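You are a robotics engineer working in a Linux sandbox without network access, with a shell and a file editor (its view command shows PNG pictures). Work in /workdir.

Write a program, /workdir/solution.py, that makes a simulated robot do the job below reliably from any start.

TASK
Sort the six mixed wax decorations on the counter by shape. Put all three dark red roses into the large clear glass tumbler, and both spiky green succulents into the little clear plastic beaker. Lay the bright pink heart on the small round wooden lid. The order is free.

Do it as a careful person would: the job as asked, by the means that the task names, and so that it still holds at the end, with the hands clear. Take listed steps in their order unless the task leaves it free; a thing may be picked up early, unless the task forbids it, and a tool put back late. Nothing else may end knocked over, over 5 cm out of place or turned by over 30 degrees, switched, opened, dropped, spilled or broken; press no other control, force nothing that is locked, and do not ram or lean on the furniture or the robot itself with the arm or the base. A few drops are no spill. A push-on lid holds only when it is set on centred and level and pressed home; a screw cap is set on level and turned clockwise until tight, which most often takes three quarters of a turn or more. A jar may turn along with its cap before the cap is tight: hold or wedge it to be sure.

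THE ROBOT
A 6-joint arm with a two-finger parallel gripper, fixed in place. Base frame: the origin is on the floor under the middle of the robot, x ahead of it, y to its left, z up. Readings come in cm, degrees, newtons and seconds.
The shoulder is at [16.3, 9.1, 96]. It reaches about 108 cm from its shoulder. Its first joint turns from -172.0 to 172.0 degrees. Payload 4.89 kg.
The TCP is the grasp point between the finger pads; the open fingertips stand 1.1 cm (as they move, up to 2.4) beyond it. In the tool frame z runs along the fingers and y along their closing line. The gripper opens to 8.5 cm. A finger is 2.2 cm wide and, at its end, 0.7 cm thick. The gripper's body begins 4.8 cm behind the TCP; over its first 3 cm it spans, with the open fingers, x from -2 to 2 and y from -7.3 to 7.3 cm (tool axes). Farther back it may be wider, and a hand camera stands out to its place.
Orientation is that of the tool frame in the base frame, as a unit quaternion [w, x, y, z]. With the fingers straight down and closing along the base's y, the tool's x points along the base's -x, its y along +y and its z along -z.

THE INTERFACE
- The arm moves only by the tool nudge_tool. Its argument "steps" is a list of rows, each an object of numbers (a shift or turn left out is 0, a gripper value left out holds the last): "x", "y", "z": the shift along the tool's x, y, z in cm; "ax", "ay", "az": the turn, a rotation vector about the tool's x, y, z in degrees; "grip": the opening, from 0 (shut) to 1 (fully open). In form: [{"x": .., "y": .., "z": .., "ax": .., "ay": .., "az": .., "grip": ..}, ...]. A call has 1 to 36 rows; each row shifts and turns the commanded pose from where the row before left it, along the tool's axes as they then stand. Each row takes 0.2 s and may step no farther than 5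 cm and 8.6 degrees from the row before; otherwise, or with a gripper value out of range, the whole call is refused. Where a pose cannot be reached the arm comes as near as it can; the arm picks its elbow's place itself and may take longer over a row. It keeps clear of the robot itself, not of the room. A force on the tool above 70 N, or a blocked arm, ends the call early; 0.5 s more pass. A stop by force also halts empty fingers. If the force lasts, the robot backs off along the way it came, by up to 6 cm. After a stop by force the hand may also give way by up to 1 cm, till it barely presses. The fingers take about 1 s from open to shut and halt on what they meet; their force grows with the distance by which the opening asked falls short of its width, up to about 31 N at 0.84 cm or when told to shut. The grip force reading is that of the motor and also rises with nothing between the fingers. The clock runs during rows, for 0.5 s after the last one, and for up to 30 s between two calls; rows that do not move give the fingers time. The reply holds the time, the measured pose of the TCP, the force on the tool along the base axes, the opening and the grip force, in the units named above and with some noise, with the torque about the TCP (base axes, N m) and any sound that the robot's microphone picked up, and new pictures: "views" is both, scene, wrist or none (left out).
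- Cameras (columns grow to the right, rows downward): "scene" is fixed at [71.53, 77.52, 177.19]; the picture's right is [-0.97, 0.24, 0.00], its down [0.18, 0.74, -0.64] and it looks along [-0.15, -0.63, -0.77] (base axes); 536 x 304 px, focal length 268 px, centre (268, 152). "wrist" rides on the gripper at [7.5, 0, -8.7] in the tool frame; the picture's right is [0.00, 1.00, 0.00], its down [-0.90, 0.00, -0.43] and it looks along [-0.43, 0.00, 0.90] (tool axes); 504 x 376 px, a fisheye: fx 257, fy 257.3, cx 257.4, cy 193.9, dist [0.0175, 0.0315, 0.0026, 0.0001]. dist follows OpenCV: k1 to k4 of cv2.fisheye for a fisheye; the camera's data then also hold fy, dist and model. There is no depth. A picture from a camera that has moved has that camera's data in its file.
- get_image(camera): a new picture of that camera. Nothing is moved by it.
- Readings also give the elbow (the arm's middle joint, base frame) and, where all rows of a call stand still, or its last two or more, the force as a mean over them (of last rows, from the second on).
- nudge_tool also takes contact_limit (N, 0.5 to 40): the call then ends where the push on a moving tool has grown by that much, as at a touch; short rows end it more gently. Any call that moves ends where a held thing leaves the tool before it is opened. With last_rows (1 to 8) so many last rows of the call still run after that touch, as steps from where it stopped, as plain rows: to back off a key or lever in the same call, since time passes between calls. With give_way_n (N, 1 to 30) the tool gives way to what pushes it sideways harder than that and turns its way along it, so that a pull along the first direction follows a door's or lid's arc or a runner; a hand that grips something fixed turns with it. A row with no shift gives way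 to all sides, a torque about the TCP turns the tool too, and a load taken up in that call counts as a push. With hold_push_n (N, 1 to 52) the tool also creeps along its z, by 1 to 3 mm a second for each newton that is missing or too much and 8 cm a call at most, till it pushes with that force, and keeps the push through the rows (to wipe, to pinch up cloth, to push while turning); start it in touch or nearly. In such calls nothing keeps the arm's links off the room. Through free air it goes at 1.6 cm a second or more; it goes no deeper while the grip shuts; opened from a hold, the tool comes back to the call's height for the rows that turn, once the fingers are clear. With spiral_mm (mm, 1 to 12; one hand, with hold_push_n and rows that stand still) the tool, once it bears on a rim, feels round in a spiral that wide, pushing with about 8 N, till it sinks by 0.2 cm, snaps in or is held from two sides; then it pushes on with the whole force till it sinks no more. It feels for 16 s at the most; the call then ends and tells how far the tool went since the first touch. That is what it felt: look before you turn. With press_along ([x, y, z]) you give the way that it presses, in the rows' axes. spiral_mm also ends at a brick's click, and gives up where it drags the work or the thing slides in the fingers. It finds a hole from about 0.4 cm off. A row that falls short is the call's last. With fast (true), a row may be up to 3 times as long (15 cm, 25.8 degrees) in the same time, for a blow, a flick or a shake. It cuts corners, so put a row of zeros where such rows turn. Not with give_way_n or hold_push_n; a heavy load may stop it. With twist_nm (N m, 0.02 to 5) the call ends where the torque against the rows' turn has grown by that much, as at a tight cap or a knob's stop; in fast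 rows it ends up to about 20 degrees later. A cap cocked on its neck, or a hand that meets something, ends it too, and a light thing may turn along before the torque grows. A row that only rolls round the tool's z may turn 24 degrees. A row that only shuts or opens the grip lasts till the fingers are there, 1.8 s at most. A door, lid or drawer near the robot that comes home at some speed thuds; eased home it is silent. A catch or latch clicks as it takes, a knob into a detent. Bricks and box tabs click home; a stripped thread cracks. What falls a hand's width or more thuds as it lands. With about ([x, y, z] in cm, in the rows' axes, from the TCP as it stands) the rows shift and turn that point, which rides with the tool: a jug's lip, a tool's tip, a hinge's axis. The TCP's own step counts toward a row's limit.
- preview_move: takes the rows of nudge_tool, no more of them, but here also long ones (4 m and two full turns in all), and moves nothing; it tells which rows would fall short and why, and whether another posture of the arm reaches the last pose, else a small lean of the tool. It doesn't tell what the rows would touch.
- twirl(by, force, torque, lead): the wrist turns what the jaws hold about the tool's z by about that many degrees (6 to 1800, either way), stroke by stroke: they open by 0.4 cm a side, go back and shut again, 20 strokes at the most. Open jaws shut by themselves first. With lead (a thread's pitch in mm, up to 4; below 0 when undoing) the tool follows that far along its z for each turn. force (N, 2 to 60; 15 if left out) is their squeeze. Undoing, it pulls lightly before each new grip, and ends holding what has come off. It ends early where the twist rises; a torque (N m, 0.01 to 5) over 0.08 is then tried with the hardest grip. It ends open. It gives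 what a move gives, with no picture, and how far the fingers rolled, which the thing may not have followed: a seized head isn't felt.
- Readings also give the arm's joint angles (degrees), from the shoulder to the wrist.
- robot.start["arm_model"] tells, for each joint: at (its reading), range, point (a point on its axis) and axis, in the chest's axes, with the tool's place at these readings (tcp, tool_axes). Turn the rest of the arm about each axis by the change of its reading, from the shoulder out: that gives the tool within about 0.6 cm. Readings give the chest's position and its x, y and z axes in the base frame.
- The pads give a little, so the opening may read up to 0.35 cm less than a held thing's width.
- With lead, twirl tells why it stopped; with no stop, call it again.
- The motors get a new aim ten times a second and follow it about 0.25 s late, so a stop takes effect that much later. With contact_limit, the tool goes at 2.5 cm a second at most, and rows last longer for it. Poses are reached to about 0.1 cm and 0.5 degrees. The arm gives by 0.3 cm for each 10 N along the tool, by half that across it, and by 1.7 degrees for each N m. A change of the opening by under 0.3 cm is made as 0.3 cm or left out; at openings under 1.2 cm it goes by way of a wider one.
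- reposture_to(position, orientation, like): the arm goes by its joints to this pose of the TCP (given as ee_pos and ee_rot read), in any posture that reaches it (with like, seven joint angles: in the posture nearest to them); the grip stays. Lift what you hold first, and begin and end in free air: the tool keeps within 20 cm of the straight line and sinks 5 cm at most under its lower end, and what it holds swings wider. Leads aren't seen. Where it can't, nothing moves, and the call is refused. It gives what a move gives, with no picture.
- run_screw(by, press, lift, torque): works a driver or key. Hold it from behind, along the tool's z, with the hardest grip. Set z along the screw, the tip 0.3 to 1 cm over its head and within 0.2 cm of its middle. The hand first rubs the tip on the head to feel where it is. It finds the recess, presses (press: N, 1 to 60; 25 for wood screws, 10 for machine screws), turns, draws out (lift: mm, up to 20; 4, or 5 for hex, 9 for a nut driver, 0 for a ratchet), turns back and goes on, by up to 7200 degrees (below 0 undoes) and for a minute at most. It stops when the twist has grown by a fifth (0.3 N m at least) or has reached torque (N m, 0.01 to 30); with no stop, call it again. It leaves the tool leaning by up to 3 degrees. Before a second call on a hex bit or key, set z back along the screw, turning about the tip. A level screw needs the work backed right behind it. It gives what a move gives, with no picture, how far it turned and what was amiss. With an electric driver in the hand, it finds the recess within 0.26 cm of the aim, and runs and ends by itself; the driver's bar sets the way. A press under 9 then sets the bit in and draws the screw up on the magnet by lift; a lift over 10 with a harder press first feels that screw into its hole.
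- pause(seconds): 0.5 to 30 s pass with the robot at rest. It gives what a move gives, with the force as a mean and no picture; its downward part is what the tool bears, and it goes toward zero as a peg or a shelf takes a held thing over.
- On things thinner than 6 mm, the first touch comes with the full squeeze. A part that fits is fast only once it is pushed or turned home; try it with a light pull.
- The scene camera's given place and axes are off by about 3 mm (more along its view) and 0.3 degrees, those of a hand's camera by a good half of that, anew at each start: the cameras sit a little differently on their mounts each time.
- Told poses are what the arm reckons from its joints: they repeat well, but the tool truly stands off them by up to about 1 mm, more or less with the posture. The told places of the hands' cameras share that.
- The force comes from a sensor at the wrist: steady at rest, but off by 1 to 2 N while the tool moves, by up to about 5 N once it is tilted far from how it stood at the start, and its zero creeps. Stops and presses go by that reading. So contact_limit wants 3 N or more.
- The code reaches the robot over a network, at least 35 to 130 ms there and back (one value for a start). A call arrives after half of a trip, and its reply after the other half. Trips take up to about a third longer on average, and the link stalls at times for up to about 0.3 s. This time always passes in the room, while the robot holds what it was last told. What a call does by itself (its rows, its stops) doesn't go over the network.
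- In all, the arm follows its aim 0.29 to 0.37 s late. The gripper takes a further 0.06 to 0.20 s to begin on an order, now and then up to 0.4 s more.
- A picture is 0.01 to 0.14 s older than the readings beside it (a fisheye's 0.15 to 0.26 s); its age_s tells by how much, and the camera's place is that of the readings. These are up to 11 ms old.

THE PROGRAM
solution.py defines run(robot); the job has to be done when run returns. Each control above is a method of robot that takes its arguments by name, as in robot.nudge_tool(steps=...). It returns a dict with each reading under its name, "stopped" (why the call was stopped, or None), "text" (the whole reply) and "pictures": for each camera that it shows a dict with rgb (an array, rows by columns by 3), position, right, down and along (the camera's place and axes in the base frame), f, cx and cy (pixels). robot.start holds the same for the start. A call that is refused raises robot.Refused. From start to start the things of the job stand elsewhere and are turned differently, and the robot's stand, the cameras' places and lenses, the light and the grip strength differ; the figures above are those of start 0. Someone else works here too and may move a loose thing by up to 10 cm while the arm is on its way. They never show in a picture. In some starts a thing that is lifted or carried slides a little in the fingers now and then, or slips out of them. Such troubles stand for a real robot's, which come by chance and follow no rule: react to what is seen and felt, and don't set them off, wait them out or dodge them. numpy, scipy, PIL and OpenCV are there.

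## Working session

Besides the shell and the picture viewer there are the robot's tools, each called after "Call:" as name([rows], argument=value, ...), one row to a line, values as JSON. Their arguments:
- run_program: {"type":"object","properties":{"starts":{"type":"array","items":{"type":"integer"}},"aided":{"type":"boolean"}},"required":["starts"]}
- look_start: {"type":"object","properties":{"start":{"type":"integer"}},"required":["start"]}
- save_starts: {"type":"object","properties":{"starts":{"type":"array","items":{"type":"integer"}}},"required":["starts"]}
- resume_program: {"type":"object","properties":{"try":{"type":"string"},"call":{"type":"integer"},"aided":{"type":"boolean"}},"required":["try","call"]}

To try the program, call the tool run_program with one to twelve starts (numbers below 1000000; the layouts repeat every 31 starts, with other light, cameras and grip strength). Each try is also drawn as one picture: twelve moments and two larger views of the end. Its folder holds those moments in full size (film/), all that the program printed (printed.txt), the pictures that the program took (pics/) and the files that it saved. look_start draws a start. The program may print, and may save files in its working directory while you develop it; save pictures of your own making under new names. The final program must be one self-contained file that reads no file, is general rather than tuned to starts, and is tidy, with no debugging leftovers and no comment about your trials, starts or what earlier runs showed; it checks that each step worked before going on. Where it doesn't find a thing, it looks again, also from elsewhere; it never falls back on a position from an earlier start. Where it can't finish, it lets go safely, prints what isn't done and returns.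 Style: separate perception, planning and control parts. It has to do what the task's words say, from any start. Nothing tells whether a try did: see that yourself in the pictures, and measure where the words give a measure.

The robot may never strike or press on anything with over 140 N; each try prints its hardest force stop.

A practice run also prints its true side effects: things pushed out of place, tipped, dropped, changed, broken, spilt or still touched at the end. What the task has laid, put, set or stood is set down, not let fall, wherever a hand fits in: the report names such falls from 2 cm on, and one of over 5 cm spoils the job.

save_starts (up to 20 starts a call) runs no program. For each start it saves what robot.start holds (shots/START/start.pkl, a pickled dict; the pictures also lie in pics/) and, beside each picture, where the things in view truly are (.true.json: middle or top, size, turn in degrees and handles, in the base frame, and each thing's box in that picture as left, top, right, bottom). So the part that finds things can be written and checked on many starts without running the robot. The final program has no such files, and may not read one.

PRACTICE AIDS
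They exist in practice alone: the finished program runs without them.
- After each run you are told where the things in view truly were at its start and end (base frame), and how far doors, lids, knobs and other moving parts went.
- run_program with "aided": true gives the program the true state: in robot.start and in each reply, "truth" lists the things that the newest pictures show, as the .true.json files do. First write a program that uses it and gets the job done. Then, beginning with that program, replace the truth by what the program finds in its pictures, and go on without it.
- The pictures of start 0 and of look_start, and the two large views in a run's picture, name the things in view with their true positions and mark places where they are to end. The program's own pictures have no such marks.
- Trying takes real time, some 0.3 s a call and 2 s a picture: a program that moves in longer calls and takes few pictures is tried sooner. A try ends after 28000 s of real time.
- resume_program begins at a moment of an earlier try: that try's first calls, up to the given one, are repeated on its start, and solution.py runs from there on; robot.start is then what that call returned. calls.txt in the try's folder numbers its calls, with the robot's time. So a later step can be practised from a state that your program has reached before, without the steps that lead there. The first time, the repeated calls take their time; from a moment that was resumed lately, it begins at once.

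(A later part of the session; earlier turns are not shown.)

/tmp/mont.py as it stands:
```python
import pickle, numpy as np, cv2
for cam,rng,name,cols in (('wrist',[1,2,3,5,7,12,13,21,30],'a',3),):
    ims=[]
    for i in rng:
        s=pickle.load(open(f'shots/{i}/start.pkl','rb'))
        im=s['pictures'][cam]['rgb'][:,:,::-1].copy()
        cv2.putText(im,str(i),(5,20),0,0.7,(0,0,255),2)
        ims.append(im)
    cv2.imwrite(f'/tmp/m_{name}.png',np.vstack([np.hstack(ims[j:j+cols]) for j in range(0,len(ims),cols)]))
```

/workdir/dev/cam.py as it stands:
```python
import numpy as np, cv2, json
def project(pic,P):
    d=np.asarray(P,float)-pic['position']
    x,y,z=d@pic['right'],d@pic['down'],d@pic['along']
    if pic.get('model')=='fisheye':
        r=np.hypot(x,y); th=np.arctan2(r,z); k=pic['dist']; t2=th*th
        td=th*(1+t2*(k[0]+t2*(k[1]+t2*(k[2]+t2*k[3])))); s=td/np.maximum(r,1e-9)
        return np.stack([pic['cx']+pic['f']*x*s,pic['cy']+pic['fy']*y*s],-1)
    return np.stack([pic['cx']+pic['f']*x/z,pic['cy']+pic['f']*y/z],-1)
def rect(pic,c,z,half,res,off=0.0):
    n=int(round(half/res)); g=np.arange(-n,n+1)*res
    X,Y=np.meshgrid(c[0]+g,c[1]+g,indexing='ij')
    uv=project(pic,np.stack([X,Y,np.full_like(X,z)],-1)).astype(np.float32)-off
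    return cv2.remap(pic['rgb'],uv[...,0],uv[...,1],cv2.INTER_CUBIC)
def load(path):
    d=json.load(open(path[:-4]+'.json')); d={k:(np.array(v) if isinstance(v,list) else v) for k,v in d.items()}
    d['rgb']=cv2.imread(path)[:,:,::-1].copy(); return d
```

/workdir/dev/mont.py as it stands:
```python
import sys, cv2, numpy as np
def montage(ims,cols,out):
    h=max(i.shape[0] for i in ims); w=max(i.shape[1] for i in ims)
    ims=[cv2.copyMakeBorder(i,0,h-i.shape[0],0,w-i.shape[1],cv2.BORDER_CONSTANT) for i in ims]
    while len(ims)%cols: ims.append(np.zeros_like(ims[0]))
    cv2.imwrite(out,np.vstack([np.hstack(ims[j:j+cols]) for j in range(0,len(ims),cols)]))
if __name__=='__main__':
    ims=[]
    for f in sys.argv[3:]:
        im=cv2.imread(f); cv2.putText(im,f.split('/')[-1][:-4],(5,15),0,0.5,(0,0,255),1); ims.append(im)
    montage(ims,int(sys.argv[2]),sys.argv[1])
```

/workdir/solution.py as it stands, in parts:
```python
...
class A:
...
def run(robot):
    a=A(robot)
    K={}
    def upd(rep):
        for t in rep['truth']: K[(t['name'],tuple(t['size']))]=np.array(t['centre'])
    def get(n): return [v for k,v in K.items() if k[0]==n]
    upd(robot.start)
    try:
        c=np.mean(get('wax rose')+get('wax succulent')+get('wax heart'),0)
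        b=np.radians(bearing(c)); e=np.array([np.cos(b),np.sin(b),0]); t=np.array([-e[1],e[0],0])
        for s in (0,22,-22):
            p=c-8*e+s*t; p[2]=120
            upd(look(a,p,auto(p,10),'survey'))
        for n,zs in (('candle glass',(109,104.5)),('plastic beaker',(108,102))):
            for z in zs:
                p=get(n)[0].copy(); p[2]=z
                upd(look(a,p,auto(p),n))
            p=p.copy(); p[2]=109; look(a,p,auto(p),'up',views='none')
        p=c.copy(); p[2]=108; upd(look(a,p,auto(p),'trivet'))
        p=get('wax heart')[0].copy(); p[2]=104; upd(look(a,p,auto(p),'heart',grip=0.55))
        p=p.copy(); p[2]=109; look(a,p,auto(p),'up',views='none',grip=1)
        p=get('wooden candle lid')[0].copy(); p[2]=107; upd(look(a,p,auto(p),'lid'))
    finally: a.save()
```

```bash
cd /workdir
cat > dev/data.py <<'E'
import pickle, glob, json, numpy as np
def truth0(start):
    T={}
    for i in (start%31,start%31+31):
        for c in ('scene','wrist'):
            try:
                for t in json.load(open(f'/workdir/shots/{i}/pics/000_{c}.true.json'))['things']:
                    if 'size' in t: T[(t['name'],tuple(t['size']))]=t
            except FileNotFoundError: pass
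    return T
def views(pattern='/workdir/runs/009_start*'):
    for d in sorted(glob.glob(pattern),key=lambda s:int(s.split('start')[-1])):
        st=int(d.split('start')[-1]); L=pickle.load(open(d+'/log.pkl','rb'))
        K=truth0(st)
        for tag,r in L:
            for t in r.get('truth') or []:
                if 'size' in t and t['name'] not in [k[0] for k in K if k[0]!='wax rose' and k[0]!='wax succulent']: K.setdefault((t['name'],tuple(t['size'])),t)
        for tag,r in L:
            for t in r.get('truth') or []:
                if 'size' in t: K[(t['name'],tuple(t['size']))]=t
            if 'wrist' in r.get('pictures',{}): yield st,tag,r,list(K.values())
E
cat > /tmp/t.py <<'E'
import sys; sys.path.insert(0,'/workdir/dev')
from data import *; from mont import montage; import cv2
ims=[];seen=set()
for st,tag,r,K in views():
    if tag=='survey' and st not in seen:
        seen.add(st); im=r['pictures']['wrist']['rgb'][:,:,::-1].copy(); cv2.putText(im,str(st),(5,20),0,0.7,(0,0,255),2); ims.append(im)
montage(ims,4,'/tmp/a.png')
for s in (1,9,17):
    print(s,[(tag,[t['centre'][:2] for t in r['truth'] if t['name']=='candle glass']) for st,tag,r,K in views(f'/workdir/runs/009_start{s}')][:7])
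E
python3 /tmp/t.py
```

```text
1 [('start', [[68.5, 0.7]]), ('survey', [[68.5, 0.7]]), ('survey', [[68.5, 0.7]]), ('survey', [[68.5, 0.7]]), ('candle glass', [[68.5, 0.7]]), ('candle glass', [[69.6, 7.3]]), ('plastic beaker', [[69.6, 7.3]])]
9 [('start', [[71.7, -8.5]]), ('survey', [[71.7, -8.5]]), ('survey', [[71.7, -8.5]]), ('survey', [[71.7, -8.5]]), ('candle glass', [[71.7, -8.5]]), ('candle glass', [[66.1, -13.6]]), ('plastic beaker', [[66.1, -13.6]])]
17 [('start', [[60.5, 22.1]]), ('survey', [[60.5, 22.1]]), ('survey', [[60.5, 22.1]]), ('survey', [[60.5, 22.1]]), ('candle glass', [[60.5, 22.1]]), ('candle glass', [[60.1, 12.4]]), ('plastic beaker', [[60.1, 12.4]])]
```

View /tmp/a.png

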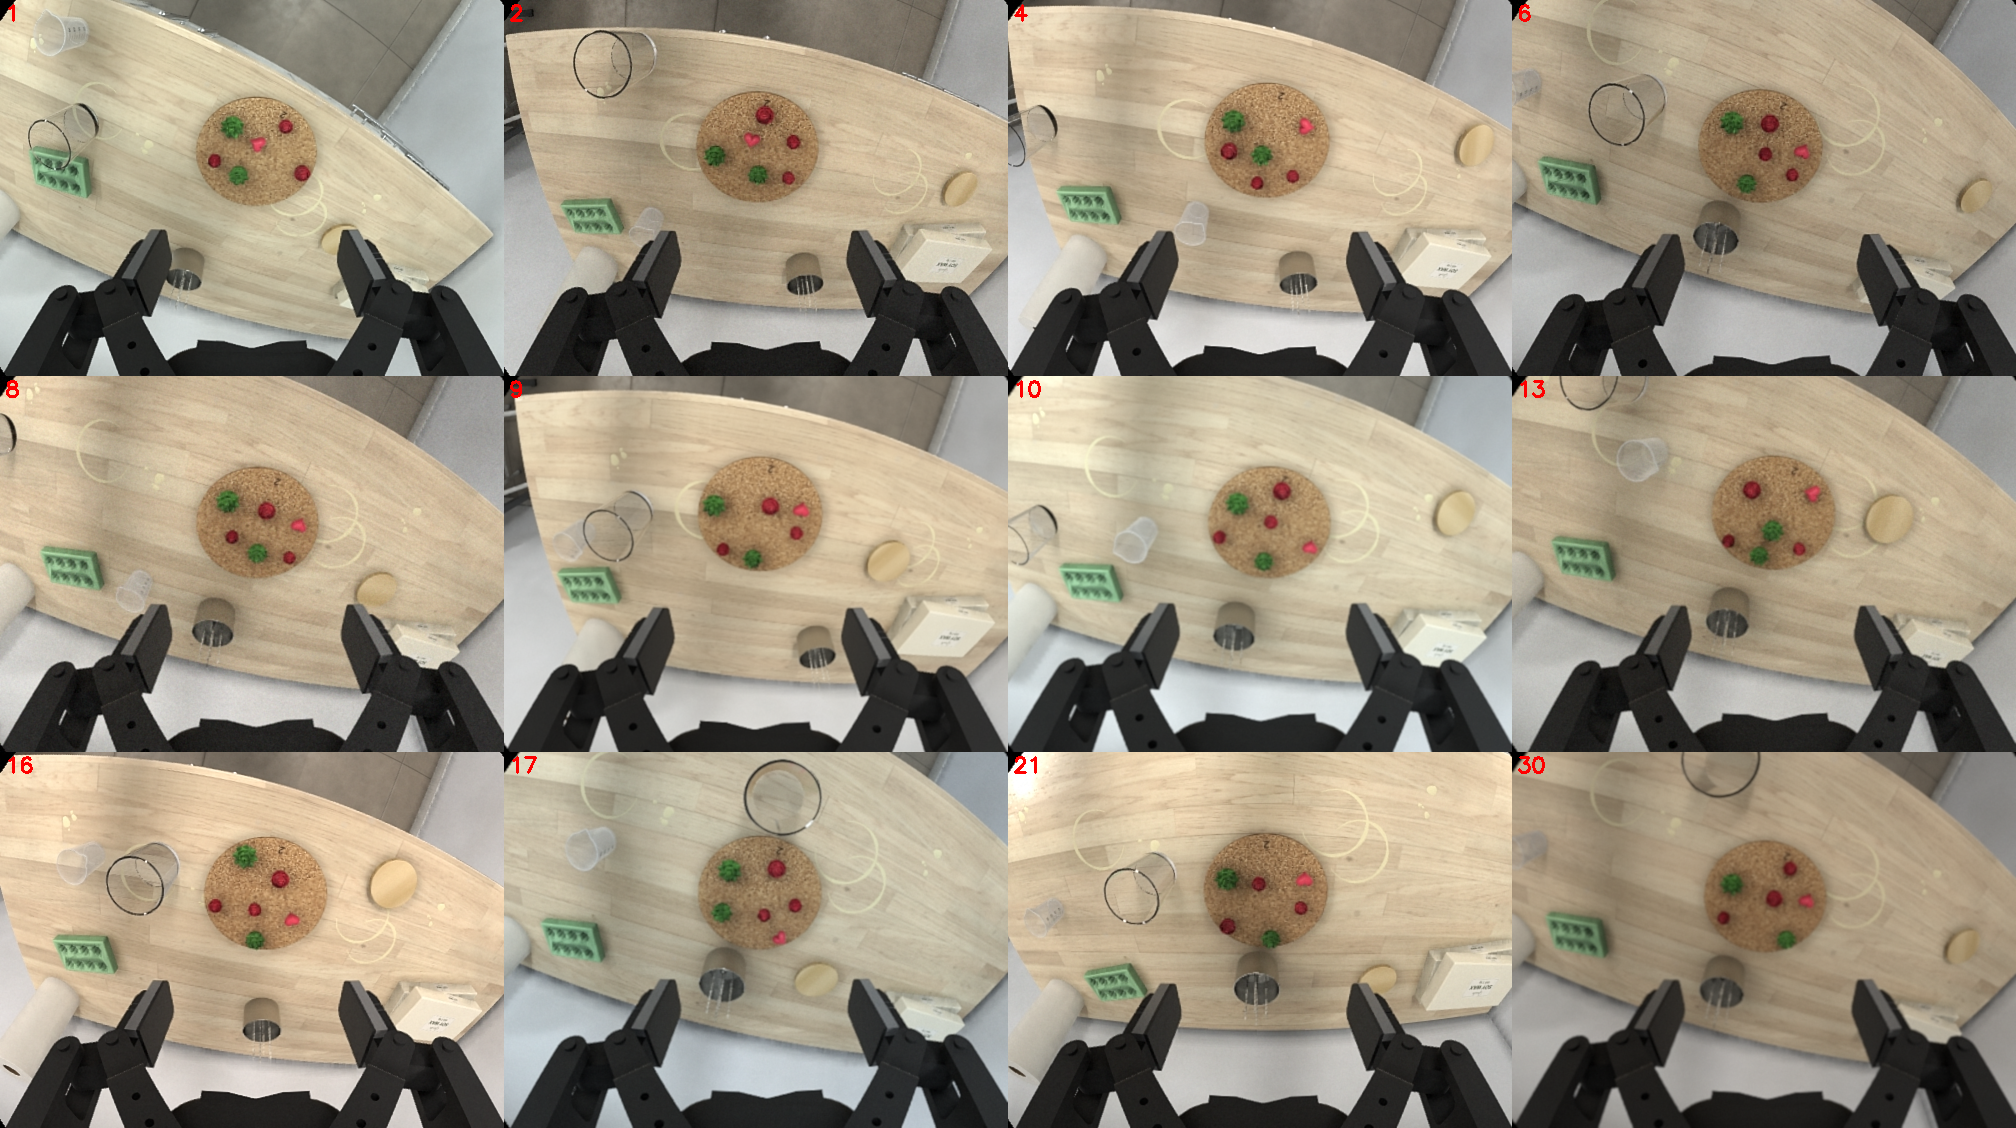

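```bash
cd /workdir; ls; cat dev/base.py; cat dev/cam.py; cat dev/data.py; cat dev/mont.py
```

```text
dev
pics
runs
shots
solution.py
start0
import pickle, numpy as np
from scipy.spatial.transform import Rotation as Rot
DOWN=np.array([[-1.,0,0],[0,1,0],[0,0,-1]])
def quat_m(q): return Rot.from_quat([q[1],q[2],q[3],q[0]]).as_matrix()
def orient(yaw,lean=0.0):
    return Rot.from_euler('z',yaw,degrees=True).as_matrix()@Rot.from_euler('y',-lean,degrees=True).as_matrix()@DOWN
class A:
    def __init__(s,robot):
        s.cp=np.array(robot.start['ee_pos'],float); s.cR=quat_m(robot.start['ee_rot']); s.r=robot; s.last=robot.start; s.log=[]; s.truth={}
        s.note(robot.start,'start')
    def note(s,rep,tag):
        s.last=rep
        for t in rep.get('truth',[]) or []:
            pass
        s.log.append((tag,{k:v for k,v in rep.items()}))
    def save(s): pickle.dump(s.log,open('log.pkl','wb'))
    @property
    def p(s): return np.array(s.last['ee_pos'],float)
    @property
    def R(s): return quat_m(s.last['ee_rot'])
    def rows(s,p,R,step=4.0,turn=8.0,grip=None):
        p0,R0=s.cp,s.cR
        rv=Rot.from_matrix(R0.T@R).as_rotvec()
        n=int(max(1,np.ceil(np.linalg.norm(p-p0)/step),np.ceil(np.degrees(np.linalg.norm(rv))/turn)))
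        out=[]
        for i in range(n):
            Ri=R0@Rot.from_rotvec(rv*i/n).as_matrix()
            d=Ri.T@((p-p0)/n); a=np.degrees(rv)/n
            row=dict(x=float(d[0]),y=float(d[1]),z=float(d[2]),ax=float(a[0]),ay=float(a[1]),az=float(a[2]))
            if grip is not None: row['grip']=float(grip)
            out.append(row)
        return out
    def go(s,p,R=None,step=4.0,grip=None,views=None,tag='',**kw):
        p=np.array(p,float); R=s.cR if R is None else R
        rows=s.rows(p,R,step,grip=grip)
        while rows:
            k=dict(kw)
            if views and len(rows)<=36: k['views']=views
            rep=s.r.nudge_tool(steps=rows[:36],**k); rows=rows[36:]
            s.note(rep,tag)
            if rep['stopped']: break
        if rep['stopped']:
            d=p-s.cp; s.cp=s.cp+d*((s.p-s.cp)@d)/(d@d)
        else: s.cp,s.cR=p,R
        print(tag,'t',rep['time'],'aim',np.round(p,2),'at',rep['ee_pos'],'rot err',round(np.degrees(np.linalg.norm(Rot.from_matrix(s.R.T@R).as_rotvec())),2),'F',rep['contact_force'],'gap',rep['finger_gap'],rep['gripper_force'],(rep['stopped'] or '')[:60])
        return rep
    def grip(s,g,views=None,tag='grip'):
        k={'views':views} if views else {}
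        rep=s.r.nudge_tool(steps=[dict(grip=float(g))],**k); s.note(rep,tag)
        print(tag,g,'t',rep['time'],'at',rep['ee_pos'],'F',rep['contact_force'],'gap',rep['finger_gap'],rep['gripper_force'],(rep['stopped'] or '')[:60])
        return rep
    def pic(s,cam='wrist',tag='pic'):
        rep=s.r.get_image(camera=cam); s.log.append((tag,dict(rep))); return rep
    def jaws(s,w,views=None):
        k={'views':views} if views else {}
        rep=s.r.nudge_tool(steps=[dict(grip=float(np.clip(w/8.5,0,1)))],**k); s.note(rep,'jaws')
        print('   ask %.2f gap %.2f force %.1f Fz %.1f t %.1f'%(w,rep['finger_gap'],rep['gripper_force'],rep['contact_force'][2],rep['time']))
        return rep
    def pinch(s,w,short=0.3):
        while w>1.25:
            rep=s.jaws(w)
            if rep['gripper_force']>2.0 and rep['finger_gap']>w+0.06: break
            w-=0.31
        g=rep['finger_gap']
        if abs(g-w-short)>0.06:
            s.jaws(g+0.15+0.0); rep=s.jaws(g-short)
        return rep
def span(p,R):
    W=np.array(p)-24.21*R[:,2]-np.array([6,0,96.])
    r=np.hypot(W[0],W[1]); th=np.arctan2(W[1],W[0])-np.arcsin(13.4/r)
    n=np.array([-np.sin(th),np.cos(th),0]); a=np.cross(R[:,2],n); a/=np.linalg.norm(a)
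    return np.linalg.norm(W-10*a-13.4*n)
def bearing(p): return np.degrees(np.arctan2(p[1],p[0]-6))
def auto(p,lean=0,dy=0):
    while lean<60:
        R=orient(bearing(p)+dy,lean); W=np.array(p)-24.21*R[:,2]
        if span(p,R)<80.3 and (W[2]<129 or np.hypot(W[0],W[1])<76): break
        lean+=2.5
    return R
def look(a,p,R,tag,views='wrist',grip=None):
    p=np.array(p,float)
    rows=a.rows(p,R,4.0,grip=grip)+[{},{},{}]
    while rows:
        k={'views':views} if len(rows)<=36 else {}
        rep=a.r.nudge_tool(steps=rows[:36],**k); rows=rows[36:]; a.note(rep,tag)
    a.cp,a.cR=a.p,a.R
    print(tag,rep['time'],np.round(p,2),np.round(a.p-p,2),round(np.degrees(np.linalg.norm(Rot.from_matrix(a.R.T@R).as_rotvec())),2),rep['joint angles'],rep['stopped'])
    return rep
import numpy as np, cv2, json
def project(pic,P):
    d=np.asarray(P,float)-pic['position']
    x,y,z=d@pic['right'],d@pic['down'],d@pic['along']
    if pic.get('model')=='fisheye':
        r=np.hypot(x,y); th=np.arctan2(r,z); k=pic['dist']; t2=th*th
        td=th*(1+t2*(k[0]+t2*(k[1]+t2*(k[2]+t2*k[3])))); s=td/np.maximum(r,1e-9)
        return np.stack([pic['cx']+pic['f']*x*s,pic['cy']+pic['fy']*y*s],-1)
    return np.stack([pic['cx']+pic['f']*x/z,pic['cy']+pic['f']*y/z],-1)
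def rect(pic,c,z,half,res,off=0.0):
    n=int(round(half/res)); g=np.arange(-n,n+1)*res
    X,Y=np.meshgrid(c[0]+g,c[1]+g,indexing='ij')
    uv=project(pic,np.stack([X,Y,np.full_like(X,z)],-1)).astype(np.float32)-off
    return cv2.remap(pic['rgb'],uv[...,0],uv[...,1],cv2.INTER_CUBIC)
def load(path):
    d=json.load(open(path[:-4]+'.json')); d={k:(np.array(v) if isinstance(v,list) else v) for k,v in d.items()}
    d['rgb']=cv2.imread(path)[:,:,::-1].copy(); return d
import pickle, glob, json, numpy as np
def truth0(start):
    T={}
    for i in (start%31,start%31+31):
        for c in ('scene','wrist'):
            try:
                for t in json.load(open(f'/workdir/shots/{i}/pics/000_{c}.true.json'))['things']:
                    if 'size' in t: T[(t['name'],tuple(t['size']))]=t
            except FileNotFoundError: pass
    return T
def views(pattern='/workdir/runs/009_start*'):
    for d in sorted(glob.glob(pattern),key=lambda s:int(s.split('start')[-1])):
        st=int(d.split('start')[-1]); L=pickle.load(open(d+'/log.pkl','rb'))
        K=truth0(st)
        for tag,r in L:
            for t in r.get('truth') or []:
                if 'size' in t and t['name'] not in [k[0] for k in K if k[0]!='wax rose' and k[0]!='wax succulent']: K.setdefault((t['name'],tuple(t['size'])),t)
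        for tag,r in L:
            for t in r.get('truth') or []:
                if 'size' in t: K[(t['name'],tuple(t['size']))]=t
            if 'wrist' in r.get('pictures',{}): yield st,tag,r,list(K.values())
import sys, cv2, numpy as np
def montage(ims,cols,out):
    h=max(i.shape[0] for i in ims); w=max(i.shape[1] for i in ims)
    ims=[cv2.copyMakeBorder(i,0,h-i.shape[0],0,w-i.shape[1],cv2.BORDER_CONSTANT) for i in ims]
    while len(ims)%cols: ims.append(np.zeros_like(ims[0]))
    cv2.imwrite(out,np.vstack([np.hstack(ims[j:j+cols]) for j in range(0,len(ims),cols)]))
if __name__=='__main__':
    ims=[]
    for f in sys.argv[3:]:
        im=cv2.imread(f); cv2.putText(im,f.split('/')[-1][:-4],(5,15),0,0.5,(0,0,255),1); ims.append(im)
    montage(ims,int(sys.argv[2]),sys.argv[1])
```

```bash
cd /workdir; cat solution.py; ls runs; ls shots/0 shots/0/pics; cat shots/0/pics/*wrist*.true.json | head -80
```

```text
import pickle, numpy as np
from scipy.spatial.transform import Rotation as Rot
DOWN=np.array([[-1.,0,0],[0,1,0],[0,0,-1]])
def quat_m(q): return Rot.from_quat([q[1],q[2],q[3],q[0]]).as_matrix()
def orient(yaw,lean=0.0):
    return Rot.from_euler('z',yaw,degrees=True).as_matrix()@Rot.from_euler('y',-lean,degrees=True).as_matrix()@DOWN
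class A:
    def __init__(s,robot):
        s.cp=np.array(robot.start['ee_pos'],float); s.cR=quat_m(robot.start['ee_rot']); s.r=robot; s.last=robot.start; s.log=[]; s.truth={}
        s.note(robot.start,'start')
    def note(s,rep,tag):
        s.last=rep
        for t in rep.get('truth',[]) or []:
            pass
        s.log.append((tag,{k:v for k,v in rep.items()}))
    def save(s): pickle.dump(s.log,open('log.pkl','wb'))
    @property
    def p(s): return np.array(s.last['ee_pos'],float)
    @property
    def R(s): return quat_m(s.last['ee_rot'])
    def rows(s,p,R,step=4.0,turn=8.0,grip=None):
        p0,R0=s.cp,s.cR
        rv=Rot.from_matrix(R0.T@R).as_rotvec()
        n=int(max(1,np.ceil(np.linalg.norm(p-p0)/step),np.ceil(np.degrees(np.linalg.norm(rv))/turn)))
        out=[]
        for i in range(n):
            Ri=R0@Rot.from_rotvec(rv*i/n).as_matrix()
            d=Ri.T@((p-p0)/n); a=np.degrees(rv)/n
            row=dict(x=float(d[0]),y=float(d[1]),z=float(d[2]),ax=float(a[0]),ay=float(a[1]),az=float(a[2]))
            if grip is not None: row['grip']=float(grip)
            out.append(row)
        return out
    def go(s,p,R=None,step=4.0,grip=None,views=None,tag='',**kw):
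        p=np.array(p,float); R=s.cR if R is None else R
        rows=s.rows(p,R,step,grip=grip)
        while rows:
            k=dict(kw)
            if views and len(rows)<=36: k['views']=views
            rep=s.r.nudge_tool(steps=rows[:36],**k); rows=rows[36:]
            s.note(rep,tag)
            if rep['stopped']: break
        if rep['stopped']:
            d=p-s.cp; s.cp=s.cp+d*((s.p-s.cp)@d)/(d@d)
        else: s.cp,s.cR=p,R
        print(tag,'t',rep['time'],'aim',np.round(p,2),'at',rep['ee_pos'],'rot err',round(np.degrees(np.linalg.norm(Rot.from_matrix(s.R.T@R).as_rotvec())),2),'F',rep['contact_force'],'gap',rep['finger_gap'],rep['gripper_force'],(rep['stopped'] or '')[:60])
        return rep
    def grip(s,g,views=None,tag='grip'):
        k={'views':views} if views else {}
        rep=s.r.nudge_tool(steps=[dict(grip=float(g))],**k); s.note(rep,tag)
        print(tag,g,'t',rep['time'],'at',rep['ee_pos'],'F',rep['contact_force'],'gap',rep['finger_gap'],rep['gripper_force'],(rep['stopped'] or '')[:60])
        return rep
    def pic(s,cam='wrist',tag='pic'):
        rep=s.r.get_image(camera=cam); s.log.append((tag,dict(rep))); return rep
    def jaws(s,w,views=None):
        k={'views':views} if views else {}
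        rep=s.r.nudge_tool(steps=[dict(grip=float(np.clip(w/8.5,0,1)))],**k); s.note(rep,'jaws')
        print('   ask %.2f gap %.2f force %.1f Fz %.1f t %.1f'%(w,rep['finger_gap'],rep['gripper_force'],rep['contact_force'][2],rep['time']))
        return rep
    def pinch(s,w,short=0.3):
        while w>1.25:
            rep=s.jaws(w)
            if rep['gripper_force']>2.0 and rep['finger_gap']>w+0.06: break
            w-=0.31
        g=rep['finger_gap']
        if abs(g-w-short)>0.06:
            s.jaws(g+0.15+0.0); rep=s.jaws(g-short)
        return rep
def span(p,R):
    W=np.array(p)-24.21*R[:,2]-np.array([6,0,96.])
    r=np.hypot(W[0],W[1]); th=np.arctan2(W[1],W[0])-np.arcsin(13.4/r)
    n=np.array([-np.sin(th),np.cos(th),0]); a=np.cross(R[:,2],n); a/=np.linalg.norm(a)
    return np.linalg.norm(W-10*a-13.4*n)
def bearing(p): return np.degrees(np.arctan2(p[1],p[0]-6))
def auto(p,lean=0,dy=0):
    while lean<60:
        R=orient(bearing(p)+dy,lean); W=np.array(p)-24.21*R[:,2]
        if span(p,R)<80.3 and (W[2]<129 or np.hypot(W[0],W[1])<76): break
        lean+=2.5
    return R
def look(a,p,R,tag,views='wrist',grip=None):
    p=np.array(p,float)
    rows=a.rows(p,R,4.0,grip=grip)+[{},{},{}]
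    while rows:
        k={'views':views} if len(rows)<=36 else {}
        rep=a.r.nudge_tool(steps=rows[:36],**k); rows=rows[36:]; a.note(rep,tag)
    a.cp,a.cR=a.p,a.R
    print(tag,rep['time'],np.round(p,2),np.round(a.p-p,2),round(np.degrees(np.linalg.norm(Rot.from_matrix(a.R.T@R).as_rotvec())),2),rep['joint angles'],rep['stopped'])
    return rep
def run(robot):
    a=A(robot)
    K={}
    def upd(rep):
        for t in rep['truth']: K[(t['name'],tuple(t['size']))]=np.array(t['centre'])
    def get(n): return [v for k,v in K.items() if k[0]==n]
    upd(robot.start)
    try:
        c=np.mean(get('wax rose')+get('wax succulent')+get('wax heart'),0)
        b=np.radians(bearing(c)); e=np.array([np.cos(b),np.sin(b),0]); t=np.array([-e[1],e[0],0])
        for s in (0,22,-22):
            p=c-8*e+s*t; p[2]=120
            upd(look(a,p,auto(p,10),'survey'))
        for n,zs in (('candle glass',(109,104.5)),('plastic beaker',(108,102))):
            for z in zs:
                p=get(n)[0].copy(); p[2]=z
                upd(look(a,p,auto(p),n))
            p=p.copy(); p[2]=109; look(a,p,auto(p),'up',views='none')
        p=c.copy(); p[2]=108; upd(look(a,p,auto(p),'trivet'))
        p=get('wax heart')[0].copy(); p[2]=104; upd(look(a,p,auto(p),'heart',grip=0.55))
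        p=p.copy(); p[2]=109; look(a,p,auto(p),'up',views='none',grip=1)
        p=get('wooden candle lid')[0].copy(); p[2]=107; upd(look(a,p,auto(p),'lid'))
    finally: a.save()
003_start0
004_start0
005_start0
006_start0
007_start0
007_start1
008_start0
009_start1
009_start10
009_start13
009_start16
009_start17
009_start2
009_start21
009_start30
009_start4
009_start6
009_start8
009_start9
shots/0:
pics
start.pkl

shots/0/pics:
000_scene.json
000_scene.png
000_scene.true.json
000_wrist.json
000_wrist.png
000_wrist.true.json
{"time_s": 0.0, "things": [{"name": "wax rose", "centre": [51.7, 25.8, 93.0], "size": [3.0, 3.0, 2.1], "yaw": -1.0, "tilt": 0, "foot_top_z": [92.0, 94.1], "box": [422, 191, 433, 203]}, {"name": "candle glass", "centre": [60.0, 5.8, 95.6], "size": [8.0, 7.8, 9.1], "yaw": 169.0, "tilt": 0, "foot_top_z": [91.0, 100.1], "box": [327, 213, 373, 264]}, {"name": "wax rose", "centre": [52.8, 18.8, 93.0], "size": [2.4, 2.4, 2.0], "yaw": -98.0, "tilt": 0, "foot_top_z": [92.0, 94.0], "box": [397, 196, 407, 205]}, {"name": "wax rose", "centre": [58.1, 30.6, 92.9], "size": [2.4, 2.4, 1.8], "yaw": 126.0, "tilt": 0, "foot_top_z": [92.0, 93.8], "box": [431, 215, 439, 224]}, {"name": "wax succulent", "centre": [57.3, 24.7, 93.2], "size": [3.4, 3.4, 2.4], "yaw": -97.0, "tilt": 0, "foot_top_z": [92.0, 94.4], "box": [411, 211, 425, 225]}, {"name": "plastic beaker", "centre": [83.1, 8.9, 94.2], "size": [5.4, 5.4, 6.3], "yaw": -72.0, "tilt": 0, "foot_top_z": [91.0, 97.3], "box": [329, 288, 356, 318]}, {"name": "wax succulent", "centre": [58.0, 18.9, 93.1], "size": [3.3, 3.3, 2.3], "yaw": 140.0, "tilt": 0, "foot_top_z": [92.0, 94.3], "box": [391, 214, 404, 228]}, {"name": "wax heart", "centre": [51.5, 31.0, 92.7], "size": [2.5, 2.5, 1.4], "yaw": 162.0, "tilt": 0, "foot_top_z":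 [92.0, 93.4], "box": [439, 190, 448, 200]}, {"name": "wooden candle lid", "centre": [77.9, 47.6, 91.7], "size": [8.4, 8.4, 1.5], "yaw": 13.0, "tilt": 0, "foot_top_z": [91.0, 92.5], "box": [441, 259, 467, 283]}]}
```

```bash
cd /workdir; mkdir -p pics; python3 dev/mont.py pics/m1.png 3 runs/009_start1/pics/*wrist.png; ls runs/009_start1/pics; python3 - <<'E'
import pickle
d=pickle.load(open('shots/0/start.pkl','rb'))
for k,v in d.items():
    if k!='pictures': print(k,v)
E
```

```text
000_scene.json
000_scene.png
000_wrist.json
000_wrist.png
001_wrist.json
001_wrist.png
002_wrist.json
002_wrist.png
004_wrist.json
004_wrist.png
005_wrist.json
005_wrist.png
007_wrist.json
007_wrist.png
009_wrist.json
009_wrist.png
011_wrist.json
011_wrist.png
013_wrist.json
013_wrist.png
015_wrist.json
015_wrist.png
017_wrist.json
017_wrist.png
stopped None
text time: 0.0
ee_pos: [36.21, -13.93, 130.76]
ee_rot: [0.0, 0.0, 1.0, 0.0]
contact_force: [0.0, 0.0, 0.0]
moment: [0.0, 0.0, 0.0]
finger_gap: 8.52
gripper_force: 0.0
joint angles: [-48.5, -19.1, 0.0, 80.5, 61.3, 90.0, -48.5]
elbow: [-2.71, 10.9, 136.11]
chest position: [-0.0, 0.02, 96.01]
chest axes: [[1.0, -0.0002, 0.0], [0.0002, 1.0, 0.0], [0.0, 0.0, 1.0]]
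time 0.0
ee_pos [36.21, -13.93, 130.76]
ee_rot [0.0, 0.0, 1.0, 0.0]
contact_force [0.0, 0.0, 0.0]
moment [0.0, 0.0, 0.0]
finger_gap 8.52
gripper_force 0.0
joint angles [-48.5, -19.1, 0.0, 80.5, 61.3, 90.0, -48.5]
elbow [-2.71, 10.9, 136.11]
chest position [-0.0, 0.02, 96.01]
chest axes [[1.0, -0.0002, 0.0], [0.0002, 1.0, 0.0], [0.0, 0.0, 1.0]]
arm_model {'at': [-48.49, -19.14, 0.0, 80.45, 61.29, 89.97, -48.51], 'range': [[-170.0, 170.0], [-95.0, 112.0], [0.0, 0.0], [2.0, 164.0], [-66.0, 273.0], [-170.0, 170.0], [-175.0, 175.0]], 'point': [[6.0, 0.0, 0.0], [16.33, 9.15, 0.0], [16.33, 9.15, 0.0], [-2.71, 10.9, 40.15], [20.08, -14.85, 58.97], [29.59, -6.43, 58.97], [36.21, -13.92, 48.97]], 'axis': [[0.0, 0.0, 1.0], [0.7489, 0.6627, 0.0], [0.0, 0.0, 0.0], [0.7489, 0.6627, 0.0], [-0.7489, -0.6627, 0.0], [-0.6627, 0.7489, 0.0004], [0.0001, 0.0006, -1.0]], 'slides': [False, False, False, False, False, False, False], 'tcp': [36.22, -13.91, 34.76], 'tool_axes': [[-1.0, -0.0003, -0.0001], [-0.0003, 1.0, 0.0006], [0.0001, 0.0006, -1.0]]}
```

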